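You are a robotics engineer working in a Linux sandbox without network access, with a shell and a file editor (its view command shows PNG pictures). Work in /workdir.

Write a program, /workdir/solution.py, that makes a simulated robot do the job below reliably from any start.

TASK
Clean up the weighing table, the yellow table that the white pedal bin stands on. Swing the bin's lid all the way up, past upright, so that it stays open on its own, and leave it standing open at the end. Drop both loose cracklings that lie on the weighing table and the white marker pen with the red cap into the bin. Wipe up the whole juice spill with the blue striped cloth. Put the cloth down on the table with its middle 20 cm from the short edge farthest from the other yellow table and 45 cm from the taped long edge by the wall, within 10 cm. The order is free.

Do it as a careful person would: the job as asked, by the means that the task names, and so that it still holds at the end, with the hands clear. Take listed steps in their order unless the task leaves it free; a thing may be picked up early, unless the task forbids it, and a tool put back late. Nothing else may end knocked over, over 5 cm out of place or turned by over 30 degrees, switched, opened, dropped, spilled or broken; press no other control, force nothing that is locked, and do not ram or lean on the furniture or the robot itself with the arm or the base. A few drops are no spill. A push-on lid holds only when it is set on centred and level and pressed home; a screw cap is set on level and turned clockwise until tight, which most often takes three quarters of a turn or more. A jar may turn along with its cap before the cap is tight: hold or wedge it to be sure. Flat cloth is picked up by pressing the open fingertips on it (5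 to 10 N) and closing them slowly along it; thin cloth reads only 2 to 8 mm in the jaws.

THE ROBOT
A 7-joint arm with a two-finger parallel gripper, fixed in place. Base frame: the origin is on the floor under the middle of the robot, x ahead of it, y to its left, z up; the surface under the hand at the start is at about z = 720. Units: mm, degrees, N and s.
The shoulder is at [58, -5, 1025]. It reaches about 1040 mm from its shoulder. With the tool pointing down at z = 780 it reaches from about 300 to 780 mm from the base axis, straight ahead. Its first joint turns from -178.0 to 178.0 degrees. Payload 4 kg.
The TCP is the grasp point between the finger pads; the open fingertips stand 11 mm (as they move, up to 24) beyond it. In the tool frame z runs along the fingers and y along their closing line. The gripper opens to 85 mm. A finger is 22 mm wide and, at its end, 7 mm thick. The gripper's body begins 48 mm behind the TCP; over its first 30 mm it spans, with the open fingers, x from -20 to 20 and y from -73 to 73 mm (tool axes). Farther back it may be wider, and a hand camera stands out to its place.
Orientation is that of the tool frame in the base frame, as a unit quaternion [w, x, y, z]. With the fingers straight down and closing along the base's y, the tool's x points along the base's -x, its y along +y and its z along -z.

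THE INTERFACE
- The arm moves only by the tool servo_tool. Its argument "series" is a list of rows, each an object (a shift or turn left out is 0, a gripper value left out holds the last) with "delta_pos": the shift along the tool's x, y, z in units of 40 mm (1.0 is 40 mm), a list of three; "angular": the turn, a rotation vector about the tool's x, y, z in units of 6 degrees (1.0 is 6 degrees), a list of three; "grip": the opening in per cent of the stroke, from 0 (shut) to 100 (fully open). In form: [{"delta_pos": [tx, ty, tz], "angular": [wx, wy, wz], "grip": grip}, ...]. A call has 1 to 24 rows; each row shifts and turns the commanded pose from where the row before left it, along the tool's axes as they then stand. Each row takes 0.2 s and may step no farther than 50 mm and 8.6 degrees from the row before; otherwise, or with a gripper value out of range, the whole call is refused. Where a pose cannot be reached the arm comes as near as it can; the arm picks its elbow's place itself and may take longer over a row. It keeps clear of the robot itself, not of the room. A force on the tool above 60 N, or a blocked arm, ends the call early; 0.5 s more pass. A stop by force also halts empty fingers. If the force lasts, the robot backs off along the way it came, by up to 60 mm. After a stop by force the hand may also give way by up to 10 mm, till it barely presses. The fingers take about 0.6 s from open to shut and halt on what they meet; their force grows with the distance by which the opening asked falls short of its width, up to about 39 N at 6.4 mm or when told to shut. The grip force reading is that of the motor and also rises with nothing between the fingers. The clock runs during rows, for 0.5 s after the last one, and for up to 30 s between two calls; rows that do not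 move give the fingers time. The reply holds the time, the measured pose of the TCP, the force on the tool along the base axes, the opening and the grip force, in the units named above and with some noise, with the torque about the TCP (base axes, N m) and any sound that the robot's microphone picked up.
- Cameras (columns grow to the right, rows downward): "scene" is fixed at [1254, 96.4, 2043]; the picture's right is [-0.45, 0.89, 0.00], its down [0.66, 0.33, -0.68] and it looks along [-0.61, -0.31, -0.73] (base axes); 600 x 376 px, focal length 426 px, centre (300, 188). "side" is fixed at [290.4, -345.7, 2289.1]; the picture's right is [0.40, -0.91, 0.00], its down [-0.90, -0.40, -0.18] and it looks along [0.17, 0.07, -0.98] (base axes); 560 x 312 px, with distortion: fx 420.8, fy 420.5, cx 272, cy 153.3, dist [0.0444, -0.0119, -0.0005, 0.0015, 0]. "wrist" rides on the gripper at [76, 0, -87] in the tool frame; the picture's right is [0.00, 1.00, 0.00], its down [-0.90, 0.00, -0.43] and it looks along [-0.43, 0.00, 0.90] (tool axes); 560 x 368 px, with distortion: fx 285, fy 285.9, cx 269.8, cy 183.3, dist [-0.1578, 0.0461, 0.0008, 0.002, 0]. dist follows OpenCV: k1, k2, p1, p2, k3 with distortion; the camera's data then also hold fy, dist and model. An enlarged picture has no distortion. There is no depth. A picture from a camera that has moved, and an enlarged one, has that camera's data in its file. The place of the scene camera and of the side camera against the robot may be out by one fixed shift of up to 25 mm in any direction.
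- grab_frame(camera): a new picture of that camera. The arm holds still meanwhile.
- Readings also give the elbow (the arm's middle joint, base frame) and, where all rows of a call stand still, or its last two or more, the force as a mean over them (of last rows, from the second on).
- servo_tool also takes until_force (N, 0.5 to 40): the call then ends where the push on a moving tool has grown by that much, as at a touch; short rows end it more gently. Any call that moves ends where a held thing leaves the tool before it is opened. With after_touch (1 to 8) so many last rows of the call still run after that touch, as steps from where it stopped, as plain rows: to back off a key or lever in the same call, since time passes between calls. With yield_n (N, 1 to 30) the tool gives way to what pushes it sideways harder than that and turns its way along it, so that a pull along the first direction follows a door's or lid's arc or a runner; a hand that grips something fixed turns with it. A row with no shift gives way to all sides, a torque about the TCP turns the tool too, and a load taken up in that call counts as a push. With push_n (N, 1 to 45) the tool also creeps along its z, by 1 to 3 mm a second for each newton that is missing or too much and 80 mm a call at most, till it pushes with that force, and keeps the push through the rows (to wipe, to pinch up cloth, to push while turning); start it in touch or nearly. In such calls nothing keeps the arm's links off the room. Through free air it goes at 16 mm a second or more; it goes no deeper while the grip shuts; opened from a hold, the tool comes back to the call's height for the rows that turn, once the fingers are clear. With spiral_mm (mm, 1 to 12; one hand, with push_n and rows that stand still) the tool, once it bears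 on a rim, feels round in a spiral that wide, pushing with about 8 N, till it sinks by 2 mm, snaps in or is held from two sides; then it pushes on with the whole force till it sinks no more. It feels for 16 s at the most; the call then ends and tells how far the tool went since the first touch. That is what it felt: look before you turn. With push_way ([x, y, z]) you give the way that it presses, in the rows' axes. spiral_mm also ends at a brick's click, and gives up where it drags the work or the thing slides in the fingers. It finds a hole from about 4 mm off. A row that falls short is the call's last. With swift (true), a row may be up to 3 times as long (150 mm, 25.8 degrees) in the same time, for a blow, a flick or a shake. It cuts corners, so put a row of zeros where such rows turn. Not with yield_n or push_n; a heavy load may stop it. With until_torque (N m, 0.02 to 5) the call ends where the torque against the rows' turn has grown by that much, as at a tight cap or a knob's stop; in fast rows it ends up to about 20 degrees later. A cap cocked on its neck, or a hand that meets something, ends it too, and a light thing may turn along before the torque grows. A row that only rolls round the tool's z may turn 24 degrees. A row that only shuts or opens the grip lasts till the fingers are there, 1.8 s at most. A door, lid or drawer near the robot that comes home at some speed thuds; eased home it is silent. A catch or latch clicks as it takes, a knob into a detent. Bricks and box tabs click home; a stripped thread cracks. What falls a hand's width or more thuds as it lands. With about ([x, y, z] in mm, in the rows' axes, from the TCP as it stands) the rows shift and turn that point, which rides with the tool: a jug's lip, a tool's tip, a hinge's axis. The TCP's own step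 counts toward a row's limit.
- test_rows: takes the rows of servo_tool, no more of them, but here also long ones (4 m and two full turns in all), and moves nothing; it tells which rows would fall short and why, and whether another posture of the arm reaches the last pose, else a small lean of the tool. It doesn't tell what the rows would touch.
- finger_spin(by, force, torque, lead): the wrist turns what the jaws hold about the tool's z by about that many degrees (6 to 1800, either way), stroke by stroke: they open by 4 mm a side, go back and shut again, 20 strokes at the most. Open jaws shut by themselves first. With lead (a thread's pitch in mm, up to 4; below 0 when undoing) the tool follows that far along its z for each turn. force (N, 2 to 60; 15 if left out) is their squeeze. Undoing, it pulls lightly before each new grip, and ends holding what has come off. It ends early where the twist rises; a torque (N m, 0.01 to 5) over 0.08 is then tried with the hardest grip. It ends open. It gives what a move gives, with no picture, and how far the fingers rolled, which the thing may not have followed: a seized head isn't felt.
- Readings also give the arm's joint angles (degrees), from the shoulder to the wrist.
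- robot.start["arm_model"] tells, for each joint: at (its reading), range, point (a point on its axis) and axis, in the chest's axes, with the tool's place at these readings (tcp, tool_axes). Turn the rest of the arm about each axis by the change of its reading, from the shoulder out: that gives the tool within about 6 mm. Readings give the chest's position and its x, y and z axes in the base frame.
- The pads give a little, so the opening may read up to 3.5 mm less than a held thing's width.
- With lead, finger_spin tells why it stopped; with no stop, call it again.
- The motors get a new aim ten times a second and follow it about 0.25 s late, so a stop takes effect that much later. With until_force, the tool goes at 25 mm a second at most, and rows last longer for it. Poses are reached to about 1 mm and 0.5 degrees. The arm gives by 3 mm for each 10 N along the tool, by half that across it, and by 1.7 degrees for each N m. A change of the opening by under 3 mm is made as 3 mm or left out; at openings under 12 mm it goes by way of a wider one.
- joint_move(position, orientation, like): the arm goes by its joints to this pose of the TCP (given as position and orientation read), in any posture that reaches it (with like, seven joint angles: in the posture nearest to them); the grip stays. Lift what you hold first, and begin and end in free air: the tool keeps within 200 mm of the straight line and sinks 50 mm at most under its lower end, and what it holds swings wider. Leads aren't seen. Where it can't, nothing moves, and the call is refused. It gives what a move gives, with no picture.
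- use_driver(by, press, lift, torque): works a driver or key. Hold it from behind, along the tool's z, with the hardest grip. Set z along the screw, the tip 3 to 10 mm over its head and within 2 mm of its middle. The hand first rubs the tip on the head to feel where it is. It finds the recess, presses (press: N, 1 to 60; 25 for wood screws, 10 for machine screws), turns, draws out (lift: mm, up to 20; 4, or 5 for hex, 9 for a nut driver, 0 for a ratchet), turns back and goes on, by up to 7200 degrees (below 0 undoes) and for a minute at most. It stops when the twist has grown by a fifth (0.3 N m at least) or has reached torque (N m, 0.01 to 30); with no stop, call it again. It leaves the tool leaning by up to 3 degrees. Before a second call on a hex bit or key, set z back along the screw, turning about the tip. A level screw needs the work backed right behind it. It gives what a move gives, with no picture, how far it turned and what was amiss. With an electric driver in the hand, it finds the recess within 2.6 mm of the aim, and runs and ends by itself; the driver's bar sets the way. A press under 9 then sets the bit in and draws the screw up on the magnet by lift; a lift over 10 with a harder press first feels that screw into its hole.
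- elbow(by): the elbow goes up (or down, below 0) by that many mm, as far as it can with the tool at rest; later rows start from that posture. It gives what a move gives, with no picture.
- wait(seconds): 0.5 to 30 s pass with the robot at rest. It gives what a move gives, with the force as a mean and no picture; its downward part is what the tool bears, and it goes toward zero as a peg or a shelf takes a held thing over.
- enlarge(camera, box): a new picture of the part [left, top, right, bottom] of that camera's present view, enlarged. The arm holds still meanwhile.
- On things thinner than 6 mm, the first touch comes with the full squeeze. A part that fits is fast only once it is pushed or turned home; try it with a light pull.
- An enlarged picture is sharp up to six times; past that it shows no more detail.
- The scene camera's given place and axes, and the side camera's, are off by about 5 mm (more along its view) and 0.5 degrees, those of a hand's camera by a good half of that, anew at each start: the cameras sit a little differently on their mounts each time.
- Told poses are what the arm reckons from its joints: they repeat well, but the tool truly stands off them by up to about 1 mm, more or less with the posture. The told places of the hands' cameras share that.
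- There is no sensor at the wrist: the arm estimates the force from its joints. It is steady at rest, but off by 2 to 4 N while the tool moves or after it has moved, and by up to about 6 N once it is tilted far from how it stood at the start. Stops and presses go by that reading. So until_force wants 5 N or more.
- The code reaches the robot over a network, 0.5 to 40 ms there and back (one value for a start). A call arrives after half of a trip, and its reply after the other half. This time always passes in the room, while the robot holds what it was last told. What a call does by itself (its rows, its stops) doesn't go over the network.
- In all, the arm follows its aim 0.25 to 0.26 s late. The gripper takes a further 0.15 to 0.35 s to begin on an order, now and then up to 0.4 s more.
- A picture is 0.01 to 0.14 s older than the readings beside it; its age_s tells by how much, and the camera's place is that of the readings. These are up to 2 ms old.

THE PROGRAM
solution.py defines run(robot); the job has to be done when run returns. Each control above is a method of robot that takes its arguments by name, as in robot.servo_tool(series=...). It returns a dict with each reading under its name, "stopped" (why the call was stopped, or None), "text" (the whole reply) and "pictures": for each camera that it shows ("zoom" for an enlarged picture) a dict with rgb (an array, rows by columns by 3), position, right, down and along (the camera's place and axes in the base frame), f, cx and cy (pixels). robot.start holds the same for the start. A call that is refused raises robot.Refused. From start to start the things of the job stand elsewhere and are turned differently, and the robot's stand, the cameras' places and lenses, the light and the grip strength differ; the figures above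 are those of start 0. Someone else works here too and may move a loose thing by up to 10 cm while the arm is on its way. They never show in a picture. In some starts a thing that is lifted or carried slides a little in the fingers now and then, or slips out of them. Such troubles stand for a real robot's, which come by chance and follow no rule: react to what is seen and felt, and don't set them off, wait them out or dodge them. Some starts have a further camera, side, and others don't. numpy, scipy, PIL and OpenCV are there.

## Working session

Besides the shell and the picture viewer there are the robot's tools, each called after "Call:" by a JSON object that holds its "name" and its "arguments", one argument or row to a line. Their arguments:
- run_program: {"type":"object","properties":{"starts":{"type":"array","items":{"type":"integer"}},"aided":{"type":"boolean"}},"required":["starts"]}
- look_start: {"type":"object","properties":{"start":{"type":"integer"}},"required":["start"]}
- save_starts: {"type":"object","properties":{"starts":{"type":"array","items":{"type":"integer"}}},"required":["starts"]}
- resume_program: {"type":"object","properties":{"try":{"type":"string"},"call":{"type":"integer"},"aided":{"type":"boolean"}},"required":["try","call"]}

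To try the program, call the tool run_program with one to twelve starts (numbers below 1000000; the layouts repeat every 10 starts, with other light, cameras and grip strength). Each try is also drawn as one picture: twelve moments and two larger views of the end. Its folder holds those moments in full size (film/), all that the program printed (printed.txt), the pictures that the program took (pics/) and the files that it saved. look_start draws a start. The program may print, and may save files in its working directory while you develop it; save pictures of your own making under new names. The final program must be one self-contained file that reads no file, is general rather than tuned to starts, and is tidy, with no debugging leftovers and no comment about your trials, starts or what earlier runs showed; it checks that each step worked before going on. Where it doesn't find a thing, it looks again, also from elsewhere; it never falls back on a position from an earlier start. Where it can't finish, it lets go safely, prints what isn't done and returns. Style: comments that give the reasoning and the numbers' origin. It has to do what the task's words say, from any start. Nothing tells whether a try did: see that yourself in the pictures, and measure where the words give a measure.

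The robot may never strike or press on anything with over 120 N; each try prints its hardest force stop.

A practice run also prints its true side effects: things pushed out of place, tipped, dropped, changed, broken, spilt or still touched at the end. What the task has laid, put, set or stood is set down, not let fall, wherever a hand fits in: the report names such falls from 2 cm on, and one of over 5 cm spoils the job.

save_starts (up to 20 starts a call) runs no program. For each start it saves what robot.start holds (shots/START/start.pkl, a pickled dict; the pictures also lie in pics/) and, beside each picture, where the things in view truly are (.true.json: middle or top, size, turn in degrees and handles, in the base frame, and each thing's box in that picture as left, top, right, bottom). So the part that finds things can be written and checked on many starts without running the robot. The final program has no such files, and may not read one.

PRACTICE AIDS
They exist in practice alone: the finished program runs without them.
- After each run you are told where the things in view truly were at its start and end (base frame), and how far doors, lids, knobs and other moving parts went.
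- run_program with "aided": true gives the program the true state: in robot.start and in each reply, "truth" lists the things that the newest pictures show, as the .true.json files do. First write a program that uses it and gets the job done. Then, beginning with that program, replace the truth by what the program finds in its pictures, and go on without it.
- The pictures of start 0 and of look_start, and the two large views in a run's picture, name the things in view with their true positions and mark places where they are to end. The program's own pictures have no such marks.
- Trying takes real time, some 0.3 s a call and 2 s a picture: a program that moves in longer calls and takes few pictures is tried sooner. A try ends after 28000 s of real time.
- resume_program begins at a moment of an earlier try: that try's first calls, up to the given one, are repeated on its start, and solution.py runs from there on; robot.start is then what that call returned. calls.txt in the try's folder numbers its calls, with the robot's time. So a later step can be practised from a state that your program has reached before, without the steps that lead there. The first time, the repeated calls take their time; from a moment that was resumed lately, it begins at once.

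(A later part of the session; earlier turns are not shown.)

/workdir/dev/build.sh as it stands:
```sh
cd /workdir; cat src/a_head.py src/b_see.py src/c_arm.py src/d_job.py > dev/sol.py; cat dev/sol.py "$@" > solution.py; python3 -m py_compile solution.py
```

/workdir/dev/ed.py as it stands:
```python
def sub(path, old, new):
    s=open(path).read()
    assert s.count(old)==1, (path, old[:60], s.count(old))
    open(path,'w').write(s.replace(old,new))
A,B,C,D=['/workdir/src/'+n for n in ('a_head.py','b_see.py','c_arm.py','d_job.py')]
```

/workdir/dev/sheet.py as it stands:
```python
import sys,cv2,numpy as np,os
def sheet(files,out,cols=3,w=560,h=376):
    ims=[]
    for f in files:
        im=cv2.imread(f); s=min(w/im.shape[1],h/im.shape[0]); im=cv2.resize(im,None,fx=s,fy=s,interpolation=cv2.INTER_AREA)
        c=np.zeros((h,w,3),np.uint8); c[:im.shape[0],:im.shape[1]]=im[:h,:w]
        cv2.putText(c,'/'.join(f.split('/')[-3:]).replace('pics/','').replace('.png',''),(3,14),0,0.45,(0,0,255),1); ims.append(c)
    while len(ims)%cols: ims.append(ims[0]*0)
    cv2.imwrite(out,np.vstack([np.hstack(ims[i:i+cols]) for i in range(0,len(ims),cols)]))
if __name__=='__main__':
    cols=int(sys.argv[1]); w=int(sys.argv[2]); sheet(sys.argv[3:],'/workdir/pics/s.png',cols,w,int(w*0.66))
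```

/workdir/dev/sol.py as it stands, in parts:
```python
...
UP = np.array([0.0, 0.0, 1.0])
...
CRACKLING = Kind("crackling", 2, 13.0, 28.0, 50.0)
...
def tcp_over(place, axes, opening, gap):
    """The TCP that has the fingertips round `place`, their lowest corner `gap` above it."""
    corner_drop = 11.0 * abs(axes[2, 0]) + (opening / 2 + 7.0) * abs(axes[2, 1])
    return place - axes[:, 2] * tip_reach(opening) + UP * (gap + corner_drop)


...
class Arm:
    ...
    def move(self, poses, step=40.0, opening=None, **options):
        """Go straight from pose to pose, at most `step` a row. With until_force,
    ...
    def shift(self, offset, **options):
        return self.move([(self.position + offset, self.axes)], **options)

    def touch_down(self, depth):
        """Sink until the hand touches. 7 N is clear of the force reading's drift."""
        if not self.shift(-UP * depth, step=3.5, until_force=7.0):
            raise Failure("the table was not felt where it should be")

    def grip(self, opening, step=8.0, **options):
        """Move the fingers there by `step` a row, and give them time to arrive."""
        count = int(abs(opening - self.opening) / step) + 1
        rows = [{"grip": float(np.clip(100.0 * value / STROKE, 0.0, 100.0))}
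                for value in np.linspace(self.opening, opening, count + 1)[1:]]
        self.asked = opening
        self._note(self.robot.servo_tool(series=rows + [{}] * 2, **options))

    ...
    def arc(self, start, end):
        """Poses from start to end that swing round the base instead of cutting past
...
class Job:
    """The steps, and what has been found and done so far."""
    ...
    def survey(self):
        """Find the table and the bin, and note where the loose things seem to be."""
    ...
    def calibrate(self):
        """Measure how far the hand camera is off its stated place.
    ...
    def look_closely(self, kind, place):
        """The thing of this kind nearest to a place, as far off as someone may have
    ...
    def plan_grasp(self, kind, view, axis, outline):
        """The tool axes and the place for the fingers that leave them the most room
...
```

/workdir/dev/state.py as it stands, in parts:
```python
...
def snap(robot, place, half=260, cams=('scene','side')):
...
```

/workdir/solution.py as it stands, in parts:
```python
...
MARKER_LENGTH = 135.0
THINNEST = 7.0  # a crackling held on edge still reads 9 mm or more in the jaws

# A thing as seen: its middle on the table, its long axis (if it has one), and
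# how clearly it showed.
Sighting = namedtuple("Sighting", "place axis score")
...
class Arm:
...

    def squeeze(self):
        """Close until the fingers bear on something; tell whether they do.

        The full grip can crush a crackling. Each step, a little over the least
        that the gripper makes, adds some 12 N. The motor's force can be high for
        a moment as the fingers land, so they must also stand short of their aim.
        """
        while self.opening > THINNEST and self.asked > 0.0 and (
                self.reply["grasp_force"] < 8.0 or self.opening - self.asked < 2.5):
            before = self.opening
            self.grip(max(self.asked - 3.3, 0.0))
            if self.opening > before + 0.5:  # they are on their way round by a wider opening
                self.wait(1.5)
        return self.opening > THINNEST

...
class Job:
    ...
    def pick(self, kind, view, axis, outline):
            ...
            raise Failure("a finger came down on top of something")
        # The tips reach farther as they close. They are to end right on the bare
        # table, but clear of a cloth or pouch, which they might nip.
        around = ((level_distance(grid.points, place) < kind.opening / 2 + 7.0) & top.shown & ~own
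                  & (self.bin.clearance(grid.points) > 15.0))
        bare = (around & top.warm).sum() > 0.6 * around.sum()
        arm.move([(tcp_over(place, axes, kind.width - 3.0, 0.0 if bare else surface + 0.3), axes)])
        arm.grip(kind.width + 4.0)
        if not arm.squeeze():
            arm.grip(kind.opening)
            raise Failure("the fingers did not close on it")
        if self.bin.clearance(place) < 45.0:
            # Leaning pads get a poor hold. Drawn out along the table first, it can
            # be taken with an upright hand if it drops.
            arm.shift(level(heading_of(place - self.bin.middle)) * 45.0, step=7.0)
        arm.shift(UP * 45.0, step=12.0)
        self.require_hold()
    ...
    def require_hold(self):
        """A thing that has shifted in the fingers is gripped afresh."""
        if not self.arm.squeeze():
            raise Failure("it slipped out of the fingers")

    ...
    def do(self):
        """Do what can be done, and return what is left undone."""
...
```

```bash
cd /workdir && python3 - <<'EOF'
import glob,collections,numpy as np
R=[l.split() for f in glob.glob('runs/044_*/grasps.txt') for l in open(f)]
def tab(name,key):
    c=collections.defaultdict(collections.Counter)
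    for r in R: c[key(r)][r[2]]+=1
    print(name); [print('  ',k,dict(c[k])) for k in sorted(c)]
tab('force',lambda r:int(np.digitize(float(r[6]),[11.5,15.5,19.5])))
tab('rise',lambda r:int(np.digitize(float(r[4])-max(float(r[3]),0),[0.4,0.8,1.4])))
tab('tilt',lambda r:(int(np.digitize(float(r[8]),[5,90])),r[11]))
print(max(float(r[6]) for r in R))
EOF
grep -rn -i "crush\|broken" runs/*/printed.txt dev/*.py 2>/dev/null | grep -v "sol" | head -5; sed -n 1,40p dev/e5.py | head -60
```

```text
force
   0 {'carry': 6, 'ok': 24, 'lift': 5, 'creep': 3}
   1 {'ok': 37, 'carry': 1, 'lift': 6, 'creep': 1}
   2 {'carry': 2, 'ok': 27, 'lift': 4, 'creep': 5}
   3 {'ok': 16, 'creep': 1}
rise
   0 {'ok': 79, 'carry': 6, 'creep': 2, 'lift': 3}
   1 {'ok': 7, 'lift': 3, 'creep': 1}
   2 {'carry': 1, 'ok': 14, 'lift': 4, 'creep': 6}
   3 {'ok': 4, 'carry': 2, 'lift': 5, 'creep': 1}
tilt
   (0, '12.0]') {'ok': 27, 'carry': 3, 'lift': 8}
   (0, '13.0]') {'carry': 3, 'ok': 41, 'lift': 5, 'creep': 4}
   (1, '12.0]') {'ok': 17, 'carry': 3, 'creep': 3, 'lift': 2}
   (1, '13.0]') {'ok': 5, 'creep': 2}
   (2, '12.0]') {'ok': 3}
   (2, '13.0]') {'ok': 11, 'creep': 1}
22.0
def run(robot):
    a=Arm(robot); m=Model(robot.start); a.show()
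    s=np.array([352,-29,720.]); R=tool(0,0,180)
    def zoom(cam,P,half):
        c=Cam(robot.grab_frame(camera=cam)['pictures'][cam]); u=c.proj(P); h=half*c.K[0,0]/np.linalg.norm(P-c.c)
        return robot.enlarge(camera=cam,box=[int(u[0]-1.5*h),int(u[1]-h),int(u[0]+1.5*h),int(u[1]+h)])
    def snap(tag):
        a.go([400,130,960],R,step=20)
        a.show(tag); zoom('wrist',s,80); o=zoom('scene',s,80)
        print('   ',[{k:v for k,v in t.items() if k in('name','centre','own_corners','yaw','top_z','lies_open')} for t in o['truth']])
    snap('first')
    a.go(s+up*250,step=20); 
    a.go(s+up*50,step=15); 
    a.go(s+up*20,step=4,until_force=6); a.show('touch')
    for i,x in enumerate(np.arange(-50,51,20)):
        z=a.p[2]; sg=(-1)**i
        a.path([([s[0]+x,s[1]-sg*50,z],R),([s[0]+x,s[1]+sg*50,z],R)],step=12,push_n=8); a.show('wipe')
    a.go(a.p+up*230,step=15); snap('second')
    g=np.array([470,50,720.])
    a.go(g+up*240,step=15); a.go(g+up*45,step=15); a.show()
    a.take(robot.servo_tool(series=[{'grip':g} for g in (20,35,50,65,80)])); a.show()
    a.go(a.p+up*250,step=15);  robot.grab_frame(camera='wrist'); robot.grab_frame(camera='scene')
```

```bash
cd /workdir && cat > dev/e15.py <<'EOF'

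def run(robot):
    job=Job(robot); arm=job.arm; kind=CRACKLING
    job.survey(); job.calibrate()
    for place in job.hints[kind][:2]:
        found=job.look_closely(kind,place)
        axes,place=job.plan_grasp(kind,*found)
        arm.move(arm.arc((arm.position,arm.axes),(tcp_over(place, axes, 0.0, 70.0), axes)))
        arm.move([(tcp_over(place, axes, 50., 10.0), axes)], step=15.0, opening=50.)
        arm.touch_down(20.)
        arm.move([(tcp_over(place, axes, kind.width - 3.0, -0.5), axes)])
        arm.grip(32.); out=[]
        def note():
            t=arm.reply['text']; snd=[l for l in t.splitlines() if 'sound' in l or 'heard' in l]
            out.append('%.1f:%.0f(%.0f)%s'%(arm.opening,arm.reply['grasp_force'],arm.reply['force'][2],snd or ''))
        while arm.asked>12.5:
            arm.grip(arm.asked-3.3)
            if arm.reply['grasp_force']>1: note()
        try: arm.shift(UP*20,step=12.); note(); arm.shift(-UP*19,step=8.)
        except Failure as e: out.append('lost')
        print(' '.join(out))
        arm.grip(50.,step=20.); arm.shift(UP*60)
EOF
sh dev/build.sh dev/e15.py
```

```text
(no output)
```

Call:
{"name": "run_program", "arguments": {
  "starts": [50,52,55,57],
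  "aided": true
}}

```text
start 50: the program ran to its end; ended at 82 s after 55 calls; force stops 0; side effects: bin lid was not taken as far as it goes; picture: runs/045_start50/film.png
truly, at the start (base frame, mm): pedal bin lid middle [599.0, -469.0, 1083.0], turned to -0.0 degrees (shut 0.0, open 94.0); pork crackling middle [391.0, 116.0, 727.0], turned -168.0 degrees; pedal bin middle [600.0, -470.0, 892.0], turned -135.0 degrees; pork crackling middle [374.0, 5.0, 726.0], turned -81.0 degrees; marker pen middle [440.0, 170.0, 729.0], turned -180.0 degrees; dish cloth middle [699.0, -49.0, 721.0], its own corners [[875.0, -185.0, 721.0], [835.0, 116.0, 721.0], [533.0, 81.0, 721.0], [573.0, -219.0, 721.0]], 100% lying open; weighing table top [730.0, -300.0, 720.0], turned 90.0 degrees
truly, at the end (base frame, mm): pedal bin lid middle [599.0, -469.0, 1083.0], turned to -0.0 degrees (shut 0.0, open 94.0); pork crackling middle [390.0, 116.0, 727.0], turned -168.0 degrees; pedal bin middle [600.0, -470.0, 892.0], turned -135.0 degrees; pork crackling middle [367.0, 18.0, 726.0], turned -84.0 degrees; marker pen middle [440.0, 170.0, 729.0], turned -180.0 degrees; dish cloth middle [699.0, -49.0, 721.0], its own corners [[875.0, -185.0, 721.0], [835.0, 116.0, 721.0], [533.0, 81.0, 721.0], [573.0, -219.0, 721.0]], 100% lying open; weighing table top [730.0, -300.0, 720.0], turned 90.0 degrees; flat pouch middle [481.0, -235.0, 722.0]
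truly, parts that move: pedal bin lid turns from 0 (shut) to 94 (open) degrees: -0 at the start, -0 to -0 on the way, -0 at the end; pedal turns from 0 (shut) to 6 (open) degrees: -0 at the start, -0 to -0 on the way, -0 at the end
26.0:4(1) 24.0:6(3) 23.2:20(4) 22.0:25(6) 20.8:38(6) 12.5:5(1)
24.5:9(3) 23.5:20(3) 22.8:36(3) 22.0:40(3) 22.0:40(-0)

start 52: the program ran to its end; ended at 82 s after 53 calls; force stops 0; side effects: bin lid was not taken as far as it goes; picture: runs/045_start52/film.png
truly, at the start (base frame, mm): pedal bin lid middle [549.0, -469.0, 1083.0], turned to -0.0 degrees (shut 0.0, open 94.0); pork crackling middle [306.0, 132.0, 727.0], turned 3.0 degrees; pedal bin middle [550.0, -470.0, 892.0], turned -135.0 degrees; pork crackling middle [390.0, -109.0, 726.0], turned -170.0 degrees; marker pen middle [390.0, 170.0, 729.0], turned -180.0 degrees; dish cloth middle [649.0, -49.0, 721.0], its own corners [[825.0, -185.0, 721.0], [785.0, 116.0, 721.0], [483.0, 81.0, 721.0], [523.0, -219.0, 721.0]], 100% lying open; weighing table top [680.0, -300.0, 720.0], turned 90.0 degrees
truly, at the end (base frame, mm): pedal bin lid middle [549.0, -469.0, 1083.0], turned to -0.0 degrees (shut 0.0, open 94.0); pork crackling middle [307.0, 123.0, 727.0], turned 26.0 degrees; pedal bin middle [550.0, -470.0, 892.0], turned -135.0 degrees; pork crackling middle [391.0, -109.0, 726.0], turned -170.0 degrees; marker pen middle [390.0, 170.0, 729.0], turned -180.0 degrees; dish cloth middle [649.0, -49.0, 721.0], its own corners [[825.0, -185.0, 721.0], [785.0, 116.0, 721.0], [483.0, 81.0, 721.0], [523.0, -219.0, 721.0]], 100% lying open; weighing table top [680.0, -300.0, 720.0], turned 90.0 degrees; flat pouch middle [431.0, -235.0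, 722.0]; pedal middle [444.0, -364.0, 759.0], turned to -0.0 degrees (shut 0.0, open 6.0)
truly, parts that move: pedal bin lid turns from 0 (shut) to 94 (open) degrees: -0 at the start, -0 to -0 on the way, -0 at the end; pedal turns from 0 (shut) to 6 (open) degrees: -0 at the start, -0 to -0 on the way, -0 at the end
28.1:7(1) 26.8:16(2) 25.5:26(4) 25.2:29(6) 23.1:29(-1) lost
25.5:12(2) 25.2:19(2) 24.7:29(2) 24.7:29(2) 24.7:28(-3)

start 55: the program ran to its end; ended at 87 s after 54 calls; force stops 0; side effects: crackling broken; bin lid was not taken as far as it goes; picture: runs/045_start55/film.png
truly, at the start (base frame, mm): pedal bin lid middle [499.0, -469.0, 1083.0], turned to -0.0 degrees (shut 0.0, open 94.0); pork crackling middle [304.0, 79.0, 727.0], turned 3.0 degrees; pedal bin middle [500.0, -470.0, 892.0], turned -135.0 degrees; pork crackling middle [276.0, -207.0, 726.0], turned -88.0 degrees; marker pen middle [340.0, 170.0, 729.0], turned -180.0 degrees; dish cloth middle [599.0, -49.0, 721.0], its own corners [[775.0, -185.0, 721.0], [735.0, 116.0, 721.0], [433.0, 81.0, 721.0], [473.0, -219.0, 721.0]], 100% lying open; weighing table top [630.0, -300.0, 720.0], turned 90.0 degrees
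truly, at the end (base frame, mm): pedal bin lid middle [499.0, -469.0, 1083.0], turned to -0.0 degrees (shut 0.0, open 94.0); pork crackling middle [306.0, 76.0, 727.0], turned 7.0 degrees; pedal bin middle [500.0, -470.0, 892.0], turned -135.0 degrees; pork crackling middle [276.0, -208.0, 726.0], turned -90.0 degrees; marker pen middle [340.0, 170.0, 729.0], turned -180.0 degrees; dish cloth middle [599.0, -49.0, 721.0], its own corners [[775.0, -185.0, 721.0], [735.0, 116.0, 721.0], [433.0, 81.0, 721.0], [473.0, -219.0, 721.0]], 100% lying open; weighing table top [630.0, -300.0, 720.0], turned 90.0 degrees; flat pouch middle [381.0, -235.0, 722.0]
truly, parts that move: pedal bin lid turns from 0 (shut) to 94 (open) degrees: -0 at the start, -0 to -0 on the way, -0 at the end; pedal turns from 0 (shut) to 6 (open) degrees: -0 at the start, -0 to -0 on the way, -0 at the end
26.1:2(4) 25.5:12(4) 24.9:23(4) 24.0:27(4) 23.1:40(4) 22.8:40(-0)
29.7:2(0) 28.8:11(2) 27.6:22(3) 26.4:29(3) 24.3:35(4) 23.7:39(4) 23.7:39(-1)

start 57: the program ran to its end; ended at 83 s after 54 calls; force stops 0; side effects: bin lid was not taken as far as it goes; picture: runs/045_start57/film.png
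truly, at the start (base frame, mm): pedal bin lid middle [499.0, -469.0, 1083.0], turned to -0.0 degrees (shut 0.0, open 94.0); pork crackling middle [353.0, 233.0, 727.0], turned -46.0 degrees; pedal bin middle [500.0, -470.0, 892.0], turned -135.0 degrees; pork crackling middle [275.0, -283.0, 726.0], turned -110.0 degrees; marker pen middle [340.0, 170.0, 729.0], turned -180.0 degrees; dish cloth middle [599.0, -49.0, 721.0], its own corners [[775.0, -185.0, 721.0], [735.0, 116.0, 721.0], [433.0, 81.0, 721.0], [473.0, -219.0, 721.0]], 100% lying open; weighing table top [630.0, -300.0, 720.0], turned 90.0 degrees
truly, at the end (base frame, mm): pedal bin lid middle [499.0, -469.0, 1083.0], turned to -0.0 degrees (shut 0.0, open 94.0); pork crackling middle [353.0, 234.0, 727.0], turned -45.0 degrees; pedal bin middle [500.0, -470.0, 892.0], turned -135.0 degrees; pork crackling middle [275.0, -282.0, 726.0], turned -110.0 degrees; marker pen middle [340.0, 170.0, 729.0], turned -180.0 degrees; dish cloth middle [599.0, -49.0, 721.0], its own corners [[775.0, -185.0, 721.0], [735.0, 116.0, 721.0], [433.0, 81.0, 721.0], [473.0, -219.0, 721.0]], 100% lying open; weighing table top [630.0, -300.0, 720.0], turned 90.0 degrees
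truly, parts that move: pedal bin lid turns from 0 (shut) to 94 (open) degrees: -0 at the start, -0 to -0 on the way, -0 at the end; pedal turns from 0 (shut) to 6 (open) degrees: -0 at the start, -0 to -0 on the way, -0 at the end
26.5:2(3) 25.5:11(5) 25.2:18(5) 25.2:24(5) 25.2:24(5) 24.7:24(1)
27.3:3(2) 26.5:12(4) 26.0:23(4) 25.5:24(4) 25.5:24(4) 25.5:25(1)
```

```bash
cd /workdir && python3 - <<'EOF'
exec(open('dev/ed.py').read())
sub(C,'''    def squeeze(self):
        """Close until the fingers bear on something; tell whether they do.

        The full grip can crush a crackling. Each step, a little over the least
        that the gripper makes, adds some 12 N. The motor's force can be high for
        a moment as the fingers land, so they must also stand short of their aim.
        """
        while self.opening > THINNEST and self.asked > 0.0 and (
                self.reply["grasp_force"] < 8.0 or''','''    def squeeze(self, force):
        """Close until the fingers bear on something with this force; tell whether they do.

        Each step, a little over the least that the gripper makes, adds up to 16 N.
        The motor's force can be high for a moment as the fingers land, so they
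        must also stand short of their aim.
        """
        while self.opening > THINNEST and self.asked > 0.0 and (
                self.reply["grasp_force"] < force or''')
sub(A,'''THINNEST = 7.0  # a crackling held on edge still reads 9 mm or more in the jaws
''','''THINNEST = 7.0    # a crackling held on edge still reads 9 mm or more in the jaws
FIRM_GRIP = 12.0  # a step of the fingers beyond it is still far from the full grip, which can crush a crackling
LOOSE_GRIP = 8.0  # a third less: the thing has shifted in the fingers
''')
sub(D,'if not arm.squeeze():','if not arm.squeeze(FIRM_GRIP):')
sub(D,'if not self.arm.squeeze():','if not self.arm.squeeze(LOOSE_GRIP):')
EOF
sh dev/build.sh; awk 'length>120' solution.py; grep -n "squeeze(" solution.py; tail -4 solution.py; wc -l solution.py
```

```text
742:    def squeeze(self, force):
1190:        if not arm.squeeze(FIRM_GRIP):
1203:        if not self.arm.squeeze(LOOSE_GRIP):

def run(robot):
    undone = Job(robot).do()
    print("Not done: " + "; ".join(undone) if undone else "Done.")
1468 solution.py
```

Call:
{"name": "run_program", "arguments": {
  "starts": [60,61,62,63,64,65,66,67,68,69]
}}

```text
start 60: the program ran to its end; ended at 305 s after 155 calls; force stops 0; side effects: none; picture: runs/046_start60/film.png
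truly, at the start (base frame, mm): pedal bin lid middle [599.0, -469.0, 1083.0], turned to -0.0 degrees (shut 0.0, open 94.0); pork crackling middle [391.0, 116.0, 727.0], turned -168.0 degrees; pedal bin middle [600.0, -470.0, 892.0], turned -135.0 degrees; pork crackling middle [374.0, 5.0, 726.0], turned -81.0 degrees; marker pen middle [440.0, 170.0, 729.0], turned -180.0 degrees; dish cloth middle [699.0, -49.0, 721.0], its own corners [[875.0, -185.0, 721.0], [835.0, 116.0, 721.0], [533.0, 81.0, 721.0], [573.0, -219.0, 721.0]], 100% lying open; weighing table top [730.0, -300.0, 720.0], turned 90.0 degrees
truly, at the end (base frame, mm): pedal bin lid middle [705.0, -575.0, 1194.0], turned to 94.0 degrees (shut 0.0, open 94.0); pork crackling middle [536.0, -536.0, 749.0], turned 19.0 degrees; pedal bin middle [600.0, -470.0, 892.0], turned -135.0 degrees; pork crackling middle [604.0, -547.0, 750.0], turned -81.0 degrees; marker pen middle [608.0, -463.0, 752.0], turned 137.0 degrees; dish cloth middle [568.0, 51.0, 734.0], its own corners [[585.0, 49.0, 722.0], [617.0, 88.0, 722.0], [498.0, 96.0, 721.0], [534.0, 16.0, 721.0]], 23% lying open; weighing table top [730.0, -300.0, 720.0], turned 90.0 degrees
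truly, parts that move: pedal bin lid turns from 0 (shut) to 94 (open) degrees: -0 at the start, -0 to 94 on the way, 94 at the end; pedal turns from 0 (shut) to 6 (open) degrees: -0 at the start, -0 to -0 on the way, -0 at the end
crackling: stopped in row 3: the held thing left the tool; the commanded pose is now the measured one
Done.

start 61: the program ran to its end; ended at 764 s after 402 calls; force stops 0; side effects: flat pouch on the floor; dish cloth on the floor; flat pouch was pushed out of place; picture: runs/046_start61/film.png
truly, at the start (base frame, mm): pedal bin lid middle [549.0, -519.0, 1083.0], turned to -0.0 degrees (shut 0.0, open 94.0); pork crackling middle [335.0, 42.0, 727.0], turned 73.0 degrees; pedal bin middle [550.0, -520.0, 892.0], turned -135.0 degrees; pork crackling middle [335.0, -190.0, 726.0], turned -45.0 degrees; marker pen middle [390.0, 120.0, 729.0], turned -180.0 degrees; dish cloth middle [649.0, -99.0, 721.0], its own corners [[825.0, -235.0, 721.0], [785.0, 66.0, 721.0], [483.0, 31.0, 721.0], [523.0, -269.0, 721.0]], 100% lying open; weighing table top [680.0, -350.0, 720.0], turned 90.0 degrees
truly, at the end (base frame, mm): pedal bin lid middle [655.0, -625.0, 1194.0], turned to 94.0 degrees (shut 0.0, open 94.0); pork crackling middle [520.0, -428.0, 749.0], turned 140.0 degrees; pedal bin middle [550.0, -520.0, 892.0], turned -135.0 degrees; pork crackling middle [566.0, -607.0, 749.0], turned 103.0 degrees; marker pen middle [604.0, -525.0, 752.0], turned 132.0 degrees; dish cloth middle [-57.0, -235.0, 13.0], its own corners [[-10.0, -262.0, 46.0], [-166.0, -262.0, 1.0], [-173.0, -150.0, 1.0], [-14.0, -241.0, 4.0]], 22% lying open; weighing table top [680.0, -350.0, 720.0], turned 90.0 degrees
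truly, parts that move: pedal bin lid turns from 0 (shut) to 94 (open) degrees: -0 at the start, -0 to 94 on the way, 94 at the end; pedal turns from 0 (shut) to 6 (open) degrees: -0 at the start, -0 to -0 on the way, -0 at the end
wiping: juice still shows on the table
wiping: the cloth was not found
wiping: the cloth was not found
wiping: the cloth was not found
wiping: the cloth was not found
wiping: the cloth was not found
cloth: the cloth was not found
cloth: the cloth was not found
cloth: the cloth was not found
cloth: the cloth was not found
Not done: the juice is not wiped up; the cloth is not in its place

start 62: the program ran to its end; ended at 293 s after 145 calls; force stops 0; side effects: none; picture: runs/046_start62/film.png
truly, at the start (base frame, mm): pedal bin lid middle [549.0, -469.0, 1083.0], turned to -0.0 degrees (shut 0.0, open 94.0); pork crackling middle [306.0, 132.0, 727.0], turned 3.0 degrees; pedal bin middle [550.0, -470.0, 892.0], turned -135.0 degrees; pork crackling middle [390.0, -109.0, 726.0], turned -170.0 degrees; marker pen middle [390.0, 170.0, 729.0], turned -180.0 degrees; dish cloth middle [649.0, -49.0, 721.0], its own corners [[825.0, -185.0, 721.0], [785.0, 116.0, 721.0], [483.0, 81.0, 721.0], [523.0, -219.0, 721.0]], 100% lying open; weighing table top [680.0, -300.0, 720.0], turned 90.0 degrees
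truly, at the end (base frame, mm): pedal bin lid middle [655.0, -575.0, 1194.0], turned to 94.0 degrees (shut 0.0, open 94.0); pork crackling middle [640.0, -512.0, 751.0], turned 29.0 degrees; pedal bin middle [550.0, -470.0, 892.0], turned -135.0 degrees; pork crackling middle [510.0, -472.0, 750.0], turned 16.0 degrees; marker pen middle [554.0, -474.0, 753.0], turned 136.0 degrees; dish cloth middle [529.0, 33.0, 735.0], its own corners [[513.0, 32.0, 722.0], [594.0, 58.0, 721.0], [460.0, 46.0, 725.0], [511.0, 34.0, 721.0]], 24% lying open; weighing table top [680.0, -300.0, 720.0], turned 90.0 degrees
truly, parts that move: pedal bin lid turns from 0 (shut) to 94 (open) degrees: -0 at the start, -0 to 94 on the way, 94 at the end; pedal turns from 0 (shut) to 6 (open) degrees: -0 at the start, -0 to -0 on the way, -0 at the end
Done.

start 63: the program ran to its end; ended at 292 s after 146 calls; force stops 0; side effects: none; picture: runs/046_start63/film.png
truly, at the start (base frame, mm): pedal bin lid middle [21.0, -685.0, 1083.0], turned to -0.0 degrees (shut 0.0, open 94.0); pork crackling middle [346.0, -46.0, 727.0], turned -20.0 degrees; pedal bin middle [21.0, -686.0, 892.0], turned -180.0 degrees; pork crackling middle [150.0, -229.0, 726.0], turned 61.0 degrees; marker pen middle [361.0, -120.0, 729.0], turned 135.0 degrees; dish cloth middle [389.0, -458.0, 721.0], its own corners [[417.0, -678.0, 721.0], [602.0, -438.0, 721.0], [364.0, -249.0, 721.0], [180.0, -489.0, 721.0]], 100% lying open; weighing table top [233.0, -658.0, 720.0], turned 45.0 degrees
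truly, at the end (base frame, mm): pedal bin lid middle [21.0, -834.0, 1194.0], turned to 94.0 degrees (shut 0.0, open 94.0); pork crackling middle [69.0, -717.0, 751.0], turned 86.0 degrees; pedal bin middle [21.0, -686.0, 892.0], turned 180.0 degrees; pork crackling middle [68.0, -685.0, 749.0], turned 173.0 degrees; marker pen middle [28.0, -700.0, 752.0], turned 86.0 degrees; dish cloth middle [368.0, -316.0, 734.0], its own corners [[373.0, -325.0, 721.0], [468.0, -321.0, 734.0], [413.0, -262.0, 721.0], [336.0, -311.0, 721.0]], 21% lying open; weighing table top [233.0, -658.0, 720.0], turned 45.0 degrees
truly, parts that move: pedal bin lid turns from 0 (shut) to 94 (open) degrees: -0 at the start, -0 to 94 on the way, 94 at the end; pedal turns from 0 (shut) to 6 (open) degrees: -0 at the start, -0 to -0 on the way, -0 at the end
Done.

start 64: the program ran to its end; ended at 322 s after 159 calls; force stops 0; side effects: none; picture: runs/046_start64/film.png
truly, at the start (base frame, mm): pedal bin lid middle [549.0, -469.0, 1083.0], turned to -0.0 degrees (shut 0.0, open 94.0); pork crackling middle [377.0, 231.0, 727.0], turned -80.0 degrees; pedal bin middle [550.0, -470.0, 892.0], turned -135.0 degrees; pork crackling middle [306.0, -204.0, 726.0], turned 89.0 degrees; marker pen middle [390.0, 170.0, 729.0], turned -180.0 degrees; dish cloth middle [649.0, -49.0, 721.0], its own corners [[825.0, -185.0, 721.0], [785.0, 116.0, 721.0], [483.0, 81.0, 721.0], [523.0, -219.0, 721.0]], 100% lying open; weighing table top [680.0, -300.0, 720.0], turned 90.0 degrees
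truly, at the end (base frame, mm): pedal bin lid middle [655.0, -575.0, 1194.0], turned to 94.0 degrees (shut 0.0, open 94.0); pork crackling middle [510.0, -437.0, 751.0], turned 6.0 degrees; pedal bin middle [550.0, -470.0, 892.0], turned -135.0 degrees; pork crackling middle [577.0, -400.0, 750.0], turned -26.0 degrees; marker pen middle [552.0, -536.0, 752.0], turned 159.0 degrees; dish cloth middle [523.0, 41.0, 735.0], its own corners [[560.0, 0.0, 722.0], [611.0, 96.0, 724.0], [421.0, 36.0, 722.0], [465.0, 19.0, 729.0]], 22% lying open; weighing table top [680.0, -300.0, 720.0], turned 90.0 degrees
truly, parts that move: pedal bin lid turns from 0 (shut) to 94 (open) degrees: -0 at the start, -0 to 94 on the way, 94 at the end; pedal turns from 0 (shut) to 6 (open) degrees: -0 at the start, -0 to -0 on the way, -0 at the end
crackling: stopped in row 22: the held thing left the tool; the commanded pose is now the measured one
Done.

start 65: the program ran to its end; ended at 306 s after 152 calls; force stops 0; side effects: none; picture: runs/046_start65/film.png
truly, at the start (base frame, mm): pedal bin lid middle [499.0, -469.0, 1083.0], turned to -0.0 degrees (shut 0.0, open 94.0); pork crackling middle [304.0, 79.0, 727.0], turned 3.0 degrees; pedal bin middle [500.0, -470.0, 892.0], turned -135.0 degrees; pork crackling middle [276.0, -207.0, 726.0], turned -88.0 degrees; marker pen middle [340.0, 170.0, 729.0], turned -180.0 degrees; dish cloth middle [599.0, -49.0, 721.0], its own corners [[775.0, -185.0, 721.0], [735.0, 116.0, 721.0], [433.0, 81.0, 721.0], [473.0, -219.0, 721.0]], 100% lying open; weighing table top [630.0, -300.0, 720.0], turned 90.0 degrees
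truly, at the end (base frame, mm): pedal bin lid middle [605.0, -575.0, 1194.0], turned to 94.0 degrees (shut 0.0, open 94.0); pork crackling middle [598.0, -500.0, 751.0], turned -58.0 degrees; pedal bin middle [500.0, -470.0, 892.0], turned -135.0 degrees; pork crackling middle [432.0, -392.0, 750.0], turned -82.0 degrees; marker pen middle [503.0, -471.0, 753.0], turned 133.0 degrees; dish cloth middle [470.0, 45.0, 734.0], its own corners [[486.0, 44.0, 723.0], [563.0, 103.0, 721.0], [451.0, 102.0, 723.0], [447.0, 51.0, 722.0]], 25% lying open; weighing table top [630.0, -300.0, 720.0], turned 90.0 degrees
truly, parts that move: pedal bin lid turns from 0 (shut) to 94 (open) degrees: -0 at the start, -0 to 94 on the way, 94 at the end; pedal turns from 0 (shut) to 6 (open) degrees: -0 at the start, -0 to -0 on the way, -0 at the end
marker: it is no longer where it was seen
Done.

start 66: the program ran to its end; ended at 294 s after 144 calls; force stops 0; side effects: none; picture: runs/046_start66/film.png
truly, at the start (base frame, mm): pedal bin lid middle [21.0, -685.0, 1083.0], turned to -0.0 degrees (shut 0.0, open 94.0); pork crackling middle [316.0, -232.0, 727.0], turned -167.0 degrees; pedal bin middle [21.0, -686.0, 892.0], turned -180.0 degrees; pork crackling middle [140.0, -211.0, 726.0], turned -53.0 degrees; marker pen middle [361.0, -120.0, 729.0], turned 135.0 degrees; dish cloth middle [389.0, -458.0, 721.0], its own corners [[417.0, -678.0, 721.0], [602.0, -438.0, 721.0], [364.0, -249.0, 721.0], [180.0, -489.0, 721.0]], 100% lying open; weighing table top [233.0, -658.0, 720.0], turned 45.0 degrees
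truly, at the end (base frame, mm): pedal bin lid middle [21.0, -834.0, 1194.0], turned to 94.0 degrees (shut 0.0, open 94.0); pork crackling middle [3.0, -713.0, 751.0], turned 127.0 degrees; pedal bin middle [21.0, -686.0, 892.0], turned 180.0 degrees; pork crackling middle [29.0, -703.0, 749.0], turned -167.0 degrees; marker pen middle [-27.0, -690.0, 753.0], turned -70.0 degrees; dish cloth middle [349.0, -306.0, 735.0], its own corners [[348.0, -330.0, 721.0], [435.0, -345.0, 728.0], [404.0, -278.0, 721.0], [329.0, -293.0, 721.0]], 18% lying open; weighing table top [233.0, -658.0, 720.0], turned 45.0 degrees
truly, parts that move: pedal bin lid turns from 0 (shut) to 94 (open) degrees: -0 at the start, -0 to 94 on the way, 94 at the end; pedal turns from 0 (shut) to 6 (open) degrees: -0 at the start, -0 to -0 on the way, -0 at the end
Done.

start 67: the program ran to its end; ended at 416 s after 223 calls; force stops 0; side effects: none; picture: runs/046_start67/film.png
truly, at the start (base frame, mm): pedal bin lid middle [499.0, -469.0, 1083.0], turned to -0.0 degrees (shut 0.0, open 94.0); pork crackling middle [353.0, 233.0, 727.0], turned -46.0 degrees; pedal bin middle [500.0, -470.0, 892.0], turned -135.0 degrees; pork crackling middle [275.0, -283.0, 726.0], turned -110.0 degrees; marker pen middle [340.0, 170.0, 729.0], turned -180.0 degrees; dish cloth middle [599.0, -49.0, 721.0], its own corners [[775.0, -185.0, 721.0], [735.0, 116.0, 721.0], [433.0, 81.0, 721.0], [473.0, -219.0, 721.0]], 100% lying open; weighing table top [630.0, -300.0, 720.0], turned 90.0 degrees
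truly, at the end (base frame, mm): pedal bin lid middle [605.0, -575.0, 1194.0], turned to 94.0 degrees (shut 0.0, open 94.0); pork crackling middle [412.0, -484.0, 751.0], turned 40.0 degrees; pedal bin middle [500.0, -470.0, 892.0], turned -135.0 degrees; pork crackling middle [522.0, -389.0, 749.0], turned -84.0 degrees; marker pen middle [505.0, -471.0, 753.0], turned 133.0 degrees; dish cloth middle [481.0, 26.0, 735.0], its own corners [[504.0, -4.0, 725.0], [570.0, 70.0, 722.0], [410.0, 72.0, 721.0], [430.0, 24.0, 726.0]], 18% lying open; weighing table top [630.0, -300.0, 720.0], turned 90.0 degrees
truly, parts that move: pedal bin lid turns from 0 (shut) to 94 (open) degrees: -0 at the start, -0 to 94 on the way, 94 at the end; pedal turns from 0 (shut) to 6 (open) degrees: -0 at the start, -0 to -0 on the way, -0 at the end
crackling: stopped in row 3: the held thing left the tool; the commanded pose is now the measured one
crackling: stopped in row 24: the held thing left the tool; the commanded pose is now the measured one
crackling: stopped in row 3: the held thing left the tool; the commanded pose is now the measured one
crackling: stopped in row 4: the held thing left the tool; the commanded pose is now the measured one
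Done.

start 68: the program ran to its end; ended at 312 s after 157 calls; force stops 0; side effects: none; picture: runs/046_start68/film.png
truly, at the start (base frame, mm): pedal bin lid middle [549.0, -469.0, 1083.0], turned to -0.0 degrees (shut 0.0, open 94.0); pork crackling middle [470.0, 224.0, 727.0], turned -79.0 degrees; pedal bin middle [550.0, -470.0, 892.0], turned -135.0 degrees; pork crackling middle [416.0, 81.0, 726.0], turned -70.0 degrees; marker pen middle [390.0, 170.0, 729.0], turned -180.0 degrees; dish cloth middle [649.0, -49.0, 721.0], its own corners [[825.0, -185.0, 721.0], [785.0, 116.0, 721.0], [483.0, 81.0, 721.0], [523.0, -219.0, 721.0]], 100% lying open; weighing table top [680.0, -300.0, 720.0], turned 90.0 degrees
truly, at the end (base frame, mm): pedal bin lid middle [655.0, -575.0, 1194.0], turned to 94.0 degrees (shut 0.0, open 94.0); pork crackling middle [466.0, -419.0, 750.0], turned -166.0 degrees; pedal bin middle [550.0, -470.0, 892.0], turned -135.0 degrees; pork crackling middle [465.0, -463.0, 749.0], turned -18.0 degrees; marker pen middle [554.0, -471.0, 753.0], turned 136.0 degrees; dish cloth middle [518.0, 52.0, 736.0], its own corners [[572.0, 50.0, 721.0], [593.0, 76.0, 721.0], [492.0, 73.0, 721.0], [518.0, 18.0, 721.0]], 18% lying open; weighing table top [680.0, -300.0, 720.0], turned 90.0 degrees
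truly, parts that move: pedal bin lid turns from 0 (shut) to 94 (open) degrees: -0 at the start, -0 to 94 on the way, 94 at the end; pedal turns from 0 (shut) to 6 (open) degrees: -0 at the start, -0 to -0 on the way, -0 at the end
crackling: stopped in row 3: the held thing left the tool; the commanded pose is now the measured one
Done.

start 69: the program ran to its end; ended at 308 s after 158 calls; force stops 0; side effects: none; picture: runs/046_start69/film.png
truly, at the start (base frame, mm): pedal bin lid middle [499.0, -469.0, 1083.0], turned to -0.0 degrees (shut 0.0, open 94.0); pork crackling middle [285.0, -117.0, 727.0], turned 162.0 degrees; pedal bin middle [500.0, -470.0, 892.0], turned -135.0 degrees; pork crackling middle [275.0, -186.0, 726.0], turned 142.0 degrees; marker pen middle [340.0, 170.0, 729.0], turned -180.0 degrees; dish cloth middle [599.0, -49.0, 721.0], its own corners [[775.0, -185.0, 721.0], [735.0, 116.0, 721.0], [433.0, 81.0, 721.0], [473.0, -219.0, 721.0]], 100% lying open; weighing table top [630.0, -300.0, 720.0], turned 90.0 degrees
truly, at the end (base frame, mm): pedal bin lid middle [605.0, -575.0, 1194.0], turned to 94.0 degrees (shut 0.0, open 94.0); pork crackling middle [416.0, -524.0, 750.0], turned 21.0 degrees; pedal bin middle [500.0, -470.0, 892.0], turned -135.0 degrees; pork crackling middle [604.0, -448.0, 756.0], turned 109.0 degrees; marker pen middle [504.0, -474.0, 753.0], turned 133.0 degrees; dish cloth middle [469.0, 26.0, 734.0], its own corners [[486.0, 24.0, 721.0], [549.0, 98.0, 724.0], [413.0, 94.0, 722.0], [441.0, 15.0, 721.0]], 22% lying open; weighing table top [630.0, -300.0, 720.0], turned 90.0 degrees
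truly, parts that move: pedal bin lid turns from 0 (shut) to 94 (open) degrees: -0 at the start, -0 to 94 on the way, 94 at the end; pedal turns from 0 (shut) to 6 (open) degrees: -0 at the start, -0 to -0 on the way, -0 at the end
crackling: stopped in row 14: the held thing left the tool; the commanded pose is now the measured one
Done.
```

```bash
cd /workdir && cp solution.py dev/sol_046.py && python3 dev/sheet.py 4 400 runs/046_start61/pics/*zoom.png $(ls runs/046_start61/film/* | sed -n '4,8p'); grep -n enlarge runs/046_start61/calls.txt | tr '\n' ';'; for f in runs/046_start61/pics/*zoom.json; do cut -c1-45 $f; echo; done
```

```text
113:113 213.9 s enlarge;125:125 250.0 s enlarge;137:137 285.4 s enlarge;150:150 328.2 s enlarge;164:164 375.7 s enlarge;178:178 422.9 s enlarge;193:193 478.0 s enlarge;{"position": [473.3, 109.2, 1041.8], "right":

{"position": [478.8, 153.0, 1041.0], "right":

{"position": [477.3, 152.5, 1039.7], "right":

{"position": [484.6, 184.2, 1036.2], "right":

{"position": [484.0, 221.1, 1035.5], "right":

{"position": [485.1, 222.4, 1034.8], "right":

{"position": [485.8, 267.1, 1036.1], "right":
```

View /workdir/pics/s.png

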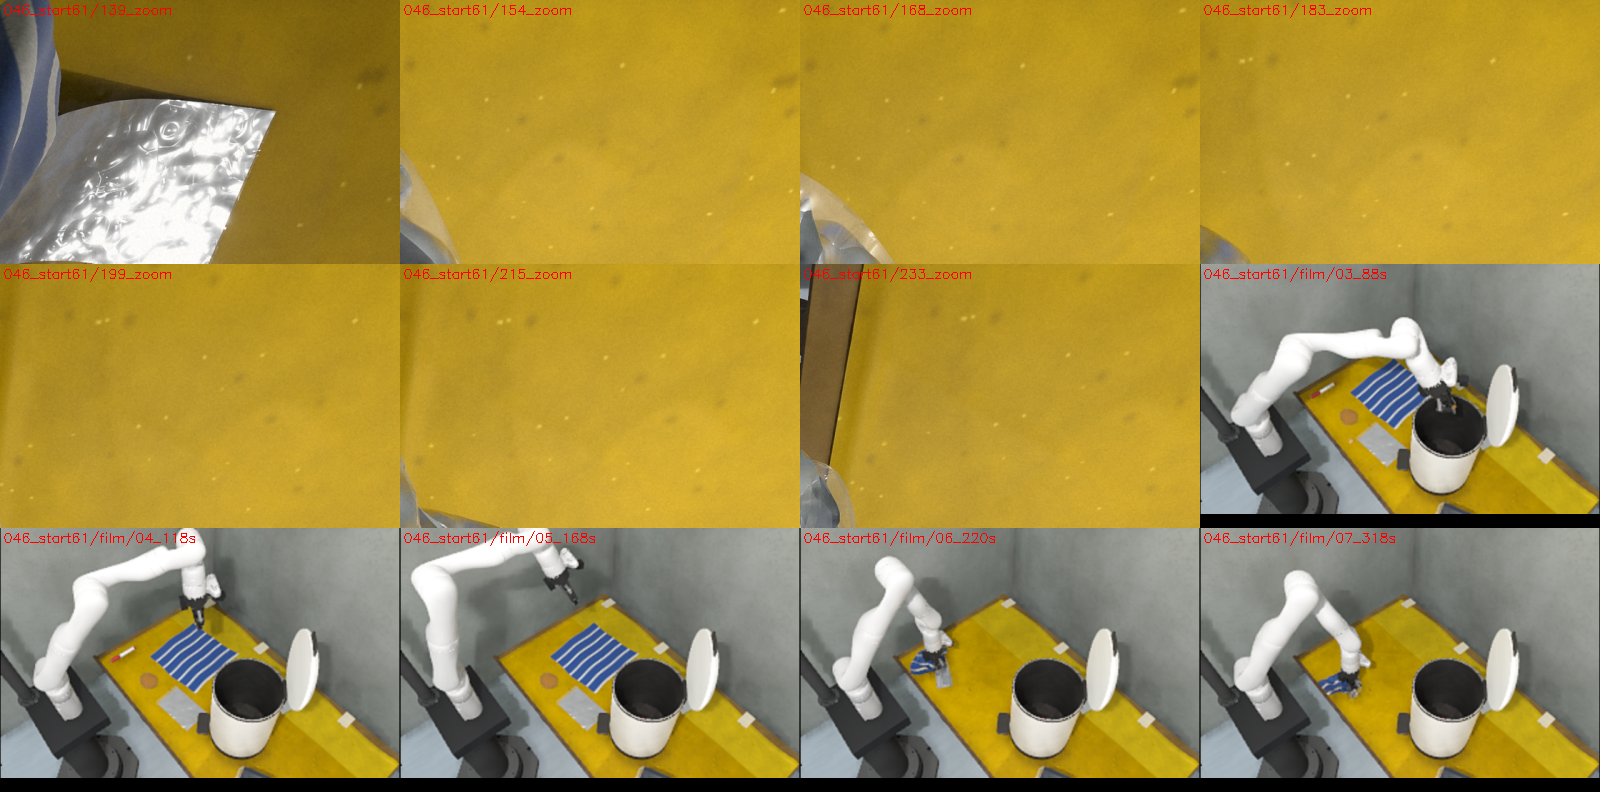

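```bash
cd /workdir && ls -ld --time-style=full-iso runs/045_start5? runs/046_start6? | awk '{print $7,$9}' | cut -c1-8,19-; sed -n '94,113p' runs/046_start61/calls.txt | tr '\n' ';'; cat > dev/e16.py <<'EOF'

def run(robot):
    robot.start['pictures']=dict(robot.grab_frame(camera='wrist')['pictures'])
    print(robot.start['position'],robot.start['gripper_width'])
    snap(robot,np.array([420.,-120,720]),190)
EOF
sh dev/build.sh dev/state.py dev/e16.py; uptime; nproc
```

```text
19:05:47 runs/045_start50
19:06:06 runs/045_start52
19:06:00 runs/045_start55
19:05:43 runs/045_start57
19:28:27 runs/046_start60
23:09:04 runs/046_start61
19:28:08 runs/046_start62
19:28:14 runs/046_start63
19:29:44 runs/046_start64
19:28:34 runs/046_start65
19:28:10 runs/046_start66
19:33:44 runs/046_start67
19:28:29 runs/046_start68
19:28:09 runs/046_start69
94 162.1 s servo_tool;95 165.5 s servo_tool;96 165.5 s grab_frame;97 167.5 s servo_tool;98 167.6 s grab_frame;99 170.1 s servo_tool;100 170.1 s grab_frame;101 171.5 s servo_tool;102 174.1 s servo_tool;103 184.8 s servo_tool;104 187.8 s servo_tool;105 191.7 s servo_tool;106 195.0 s servo_tool;107 197.1 s servo_tool;108 202.4 s servo_tool;109 207.7 s servo_tool;110 208.6 s servo_tool;111 213.9 s servo_tool;112 213.9 s grab_frame;113 213.9 s enlarge; 23:10:05 up 14:15,  0 users,  load average: 0.00, 0.00, 0.00
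2
```

```bash
cd /workdir && cat > dev/e16.py <<'EOF'

np.set_printoptions(precision=1, suppress=True, linewidth=200)
def run(robot):
    robot.start['pictures']=dict(robot.grab_frame(camera='wrist')['pictures'])
    print(robot.start['position'],robot.start['gripper_width'])
    snap(robot,np.array([420.,-120,720]),170)
EOF
sh dev/build.sh dev/state.py dev/e16.py
```

```text
(no output)
```

Call:
{"name": "resume_program", "arguments": {
  "try": "046_start61",
  "call": 104
}}

```text
start 61: the program ran to its end; ended at 188 s after 5 calls; force stops 0; side effects: dish cloth is still touched; dish cloth was laid on the spill, not wiped over it; picture: runs/047_start61/film.png
truly, at the start (base frame, mm): pedal bin lid middle [549.0, -519.0, 1083.0], turned to -0.0 degrees (shut 0.0, open 94.0); pork crackling middle [335.0, 42.0, 727.0], turned 73.0 degrees; pedal bin middle [550.0, -520.0, 892.0], turned -135.0 degrees; pork crackling middle [335.0, -190.0, 726.0], turned -45.0 degrees; marker pen middle [390.0, 120.0, 729.0], turned -180.0 degrees; dish cloth middle [649.0, -99.0, 721.0], its own corners [[825.0, -235.0, 721.0], [785.0, 66.0, 721.0], [483.0, 31.0, 721.0], [523.0, -269.0, 721.0]], 100% lying open; weighing table top [680.0, -350.0, 720.0], turned 90.0 degrees
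truly, at the end (base frame, mm): pedal bin lid middle [655.0, -625.0, 1194.0], turned to 94.0 degrees (shut 0.0, open 94.0); pedal bin middle [550.0, -520.0, 892.0], turned -135.0 degrees; pork crackling middle [566.0, -607.0, 749.0], turned 103.0 degrees; dish cloth middle [645.0, -91.0, 863.0], its own corners [[720.0, -122.0, 757.0], [678.0, -46.0, 768.0], [627.0, -46.0, 778.0], [581.0, -108.0, 771.0]], 17% lying open; weighing table top [680.0, -350.0, 720.0], turned 90.0 degrees; flat pouch middle [431.0, -285.0, 722.0]; pedal middle [444.0, -414.0, 759.0], turned to -0.0 degrees (shut 0.0, open 6.0)
truly, parts that move: pedal bin lid turns from 0 (shut) to 94 (open) degrees: -0 at the start, -0 to 94 on the way, 94 at the end; pedal turns from 0 (shut) to 6 (open) degrees: -0 at the start, -0 to -0 on the way, -0 at the end
[645.9, -92.8, 952.9] 3.5
```

Call:
{"name": "resume_program", "arguments": {
  "try": "046_start61",
  "call": 108
}}

```text
start 61: the program ran to its end; ended at 202 s after 5 calls; force stops 0; side effects: dish cloth is still touched; picture: runs/048_start61/film.png
truly, at the start (base frame, mm): pedal bin lid middle [549.0, -519.0, 1083.0], turned to -0.0 degrees (shut 0.0, open 94.0); pork crackling middle [335.0, 42.0, 727.0], turned 73.0 degrees; pedal bin middle [550.0, -520.0, 892.0], turned -135.0 degrees; pork crackling middle [335.0, -190.0, 726.0], turned -45.0 degrees; marker pen middle [390.0, 120.0, 729.0], turned -180.0 degrees; dish cloth middle [649.0, -99.0, 721.0], its own corners [[825.0, -235.0, 721.0], [785.0, 66.0, 721.0], [483.0, 31.0, 721.0], [523.0, -269.0, 721.0]], 100% lying open; weighing table top [680.0, -350.0, 720.0], turned 90.0 degrees
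truly, at the end (base frame, mm): pedal bin lid middle [655.0, -625.0, 1194.0], turned to 94.0 degrees (shut 0.0, open 94.0); pedal bin middle [550.0, -520.0, 892.0], turned -135.0 degrees; pork crackling middle [566.0, -607.0, 749.0], turned 103.0 degrees; dish cloth middle [420.0, -25.0, 727.0], its own corners [[595.0, -21.0, 722.0], [489.0, 63.0, 721.0], [411.0, 73.0, 721.0], [359.0, 20.0, 721.0]], 34% lying open; weighing table top [680.0, -350.0, 720.0], turned 90.0 degrees; flat pouch middle [431.0, -285.0, 722.0]; pedal middle [444.0, -414.0, 759.0], turned to -0.0 degrees (shut 0.0, open 6.0)
truly, parts that move: pedal bin lid turns from 0 (shut) to 94 (open) degrees: -0 at the start, -0 to 94 on the way, 94 at the end; pedal turns from 0 (shut) to 6 (open) degrees: -0 at the start, -0 to -0 on the way, -0 at the end
[396.6, -80.0, 745.4] 3.5
```

Call:
{"name": "resume_program", "arguments": {
  "try": "046_start61",
  "call": 110
}}

```text
start 61: the program ran to its end; ended at 209 s after 5 calls; force stops 0; side effects: dish cloth is still touched; picture: runs/049_start61/film.png
truly, at the start (base frame, mm): pedal bin lid middle [549.0, -519.0, 1083.0], turned to -0.0 degrees (shut 0.0, open 94.0); pork crackling middle [335.0, 42.0, 727.0], turned 73.0 degrees; pedal bin middle [550.0, -520.0, 892.0], turned -135.0 degrees; pork crackling middle [335.0, -190.0, 726.0], turned -45.0 degrees; marker pen middle [390.0, 120.0, 729.0], turned -180.0 degrees; dish cloth middle [649.0, -99.0, 721.0], its own corners [[825.0, -235.0, 721.0], [785.0, 66.0, 721.0], [483.0, 31.0, 721.0], [523.0, -269.0, 721.0]], 100% lying open; weighing table top [680.0, -350.0, 720.0], turned 90.0 degrees
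truly, at the end (base frame, mm): pedal bin lid middle [655.0, -625.0, 1194.0], turned to 94.0 degrees (shut 0.0, open 94.0); pedal bin middle [550.0, -520.0, 892.0], turned -135.0 degrees; pork crackling middle [566.0, -607.0, 749.0], turned 103.0 degrees; dish cloth middle [403.0, -89.0, 728.0], its own corners [[574.0, -105.0, 723.0], [489.0, -27.0, 721.0], [418.0, 2.0, 721.0], [358.0, -32.0, 721.0]], 31% lying open; weighing table top [680.0, -350.0, 720.0], turned 90.0 degrees; flat pouch middle [431.0, -285.0, 722.0]; pedal middle [444.0, -414.0, 759.0], turned to -0.0 degrees (shut 0.0, open 6.0)
truly, parts that move: pedal bin lid turns from 0 (shut) to 94 (open) degrees: -0 at the start, -0 to 94 on the way, 94 at the end; pedal turns from 0 (shut) to 6 (open) degrees: -0 at the start, -0 to -0 on the way, -0 at the end
[368.8, -138.4, 745.4] 3.5
```

```bash
cd /workdir; python3 dev/sheet.py 3 480 $(for d in $(ls -d runs/* | tail -3); do ls $d/pics/*wrist.png | tail -1; ls $d/pics/*zoom.png; done)
```

```text
(no output)
```

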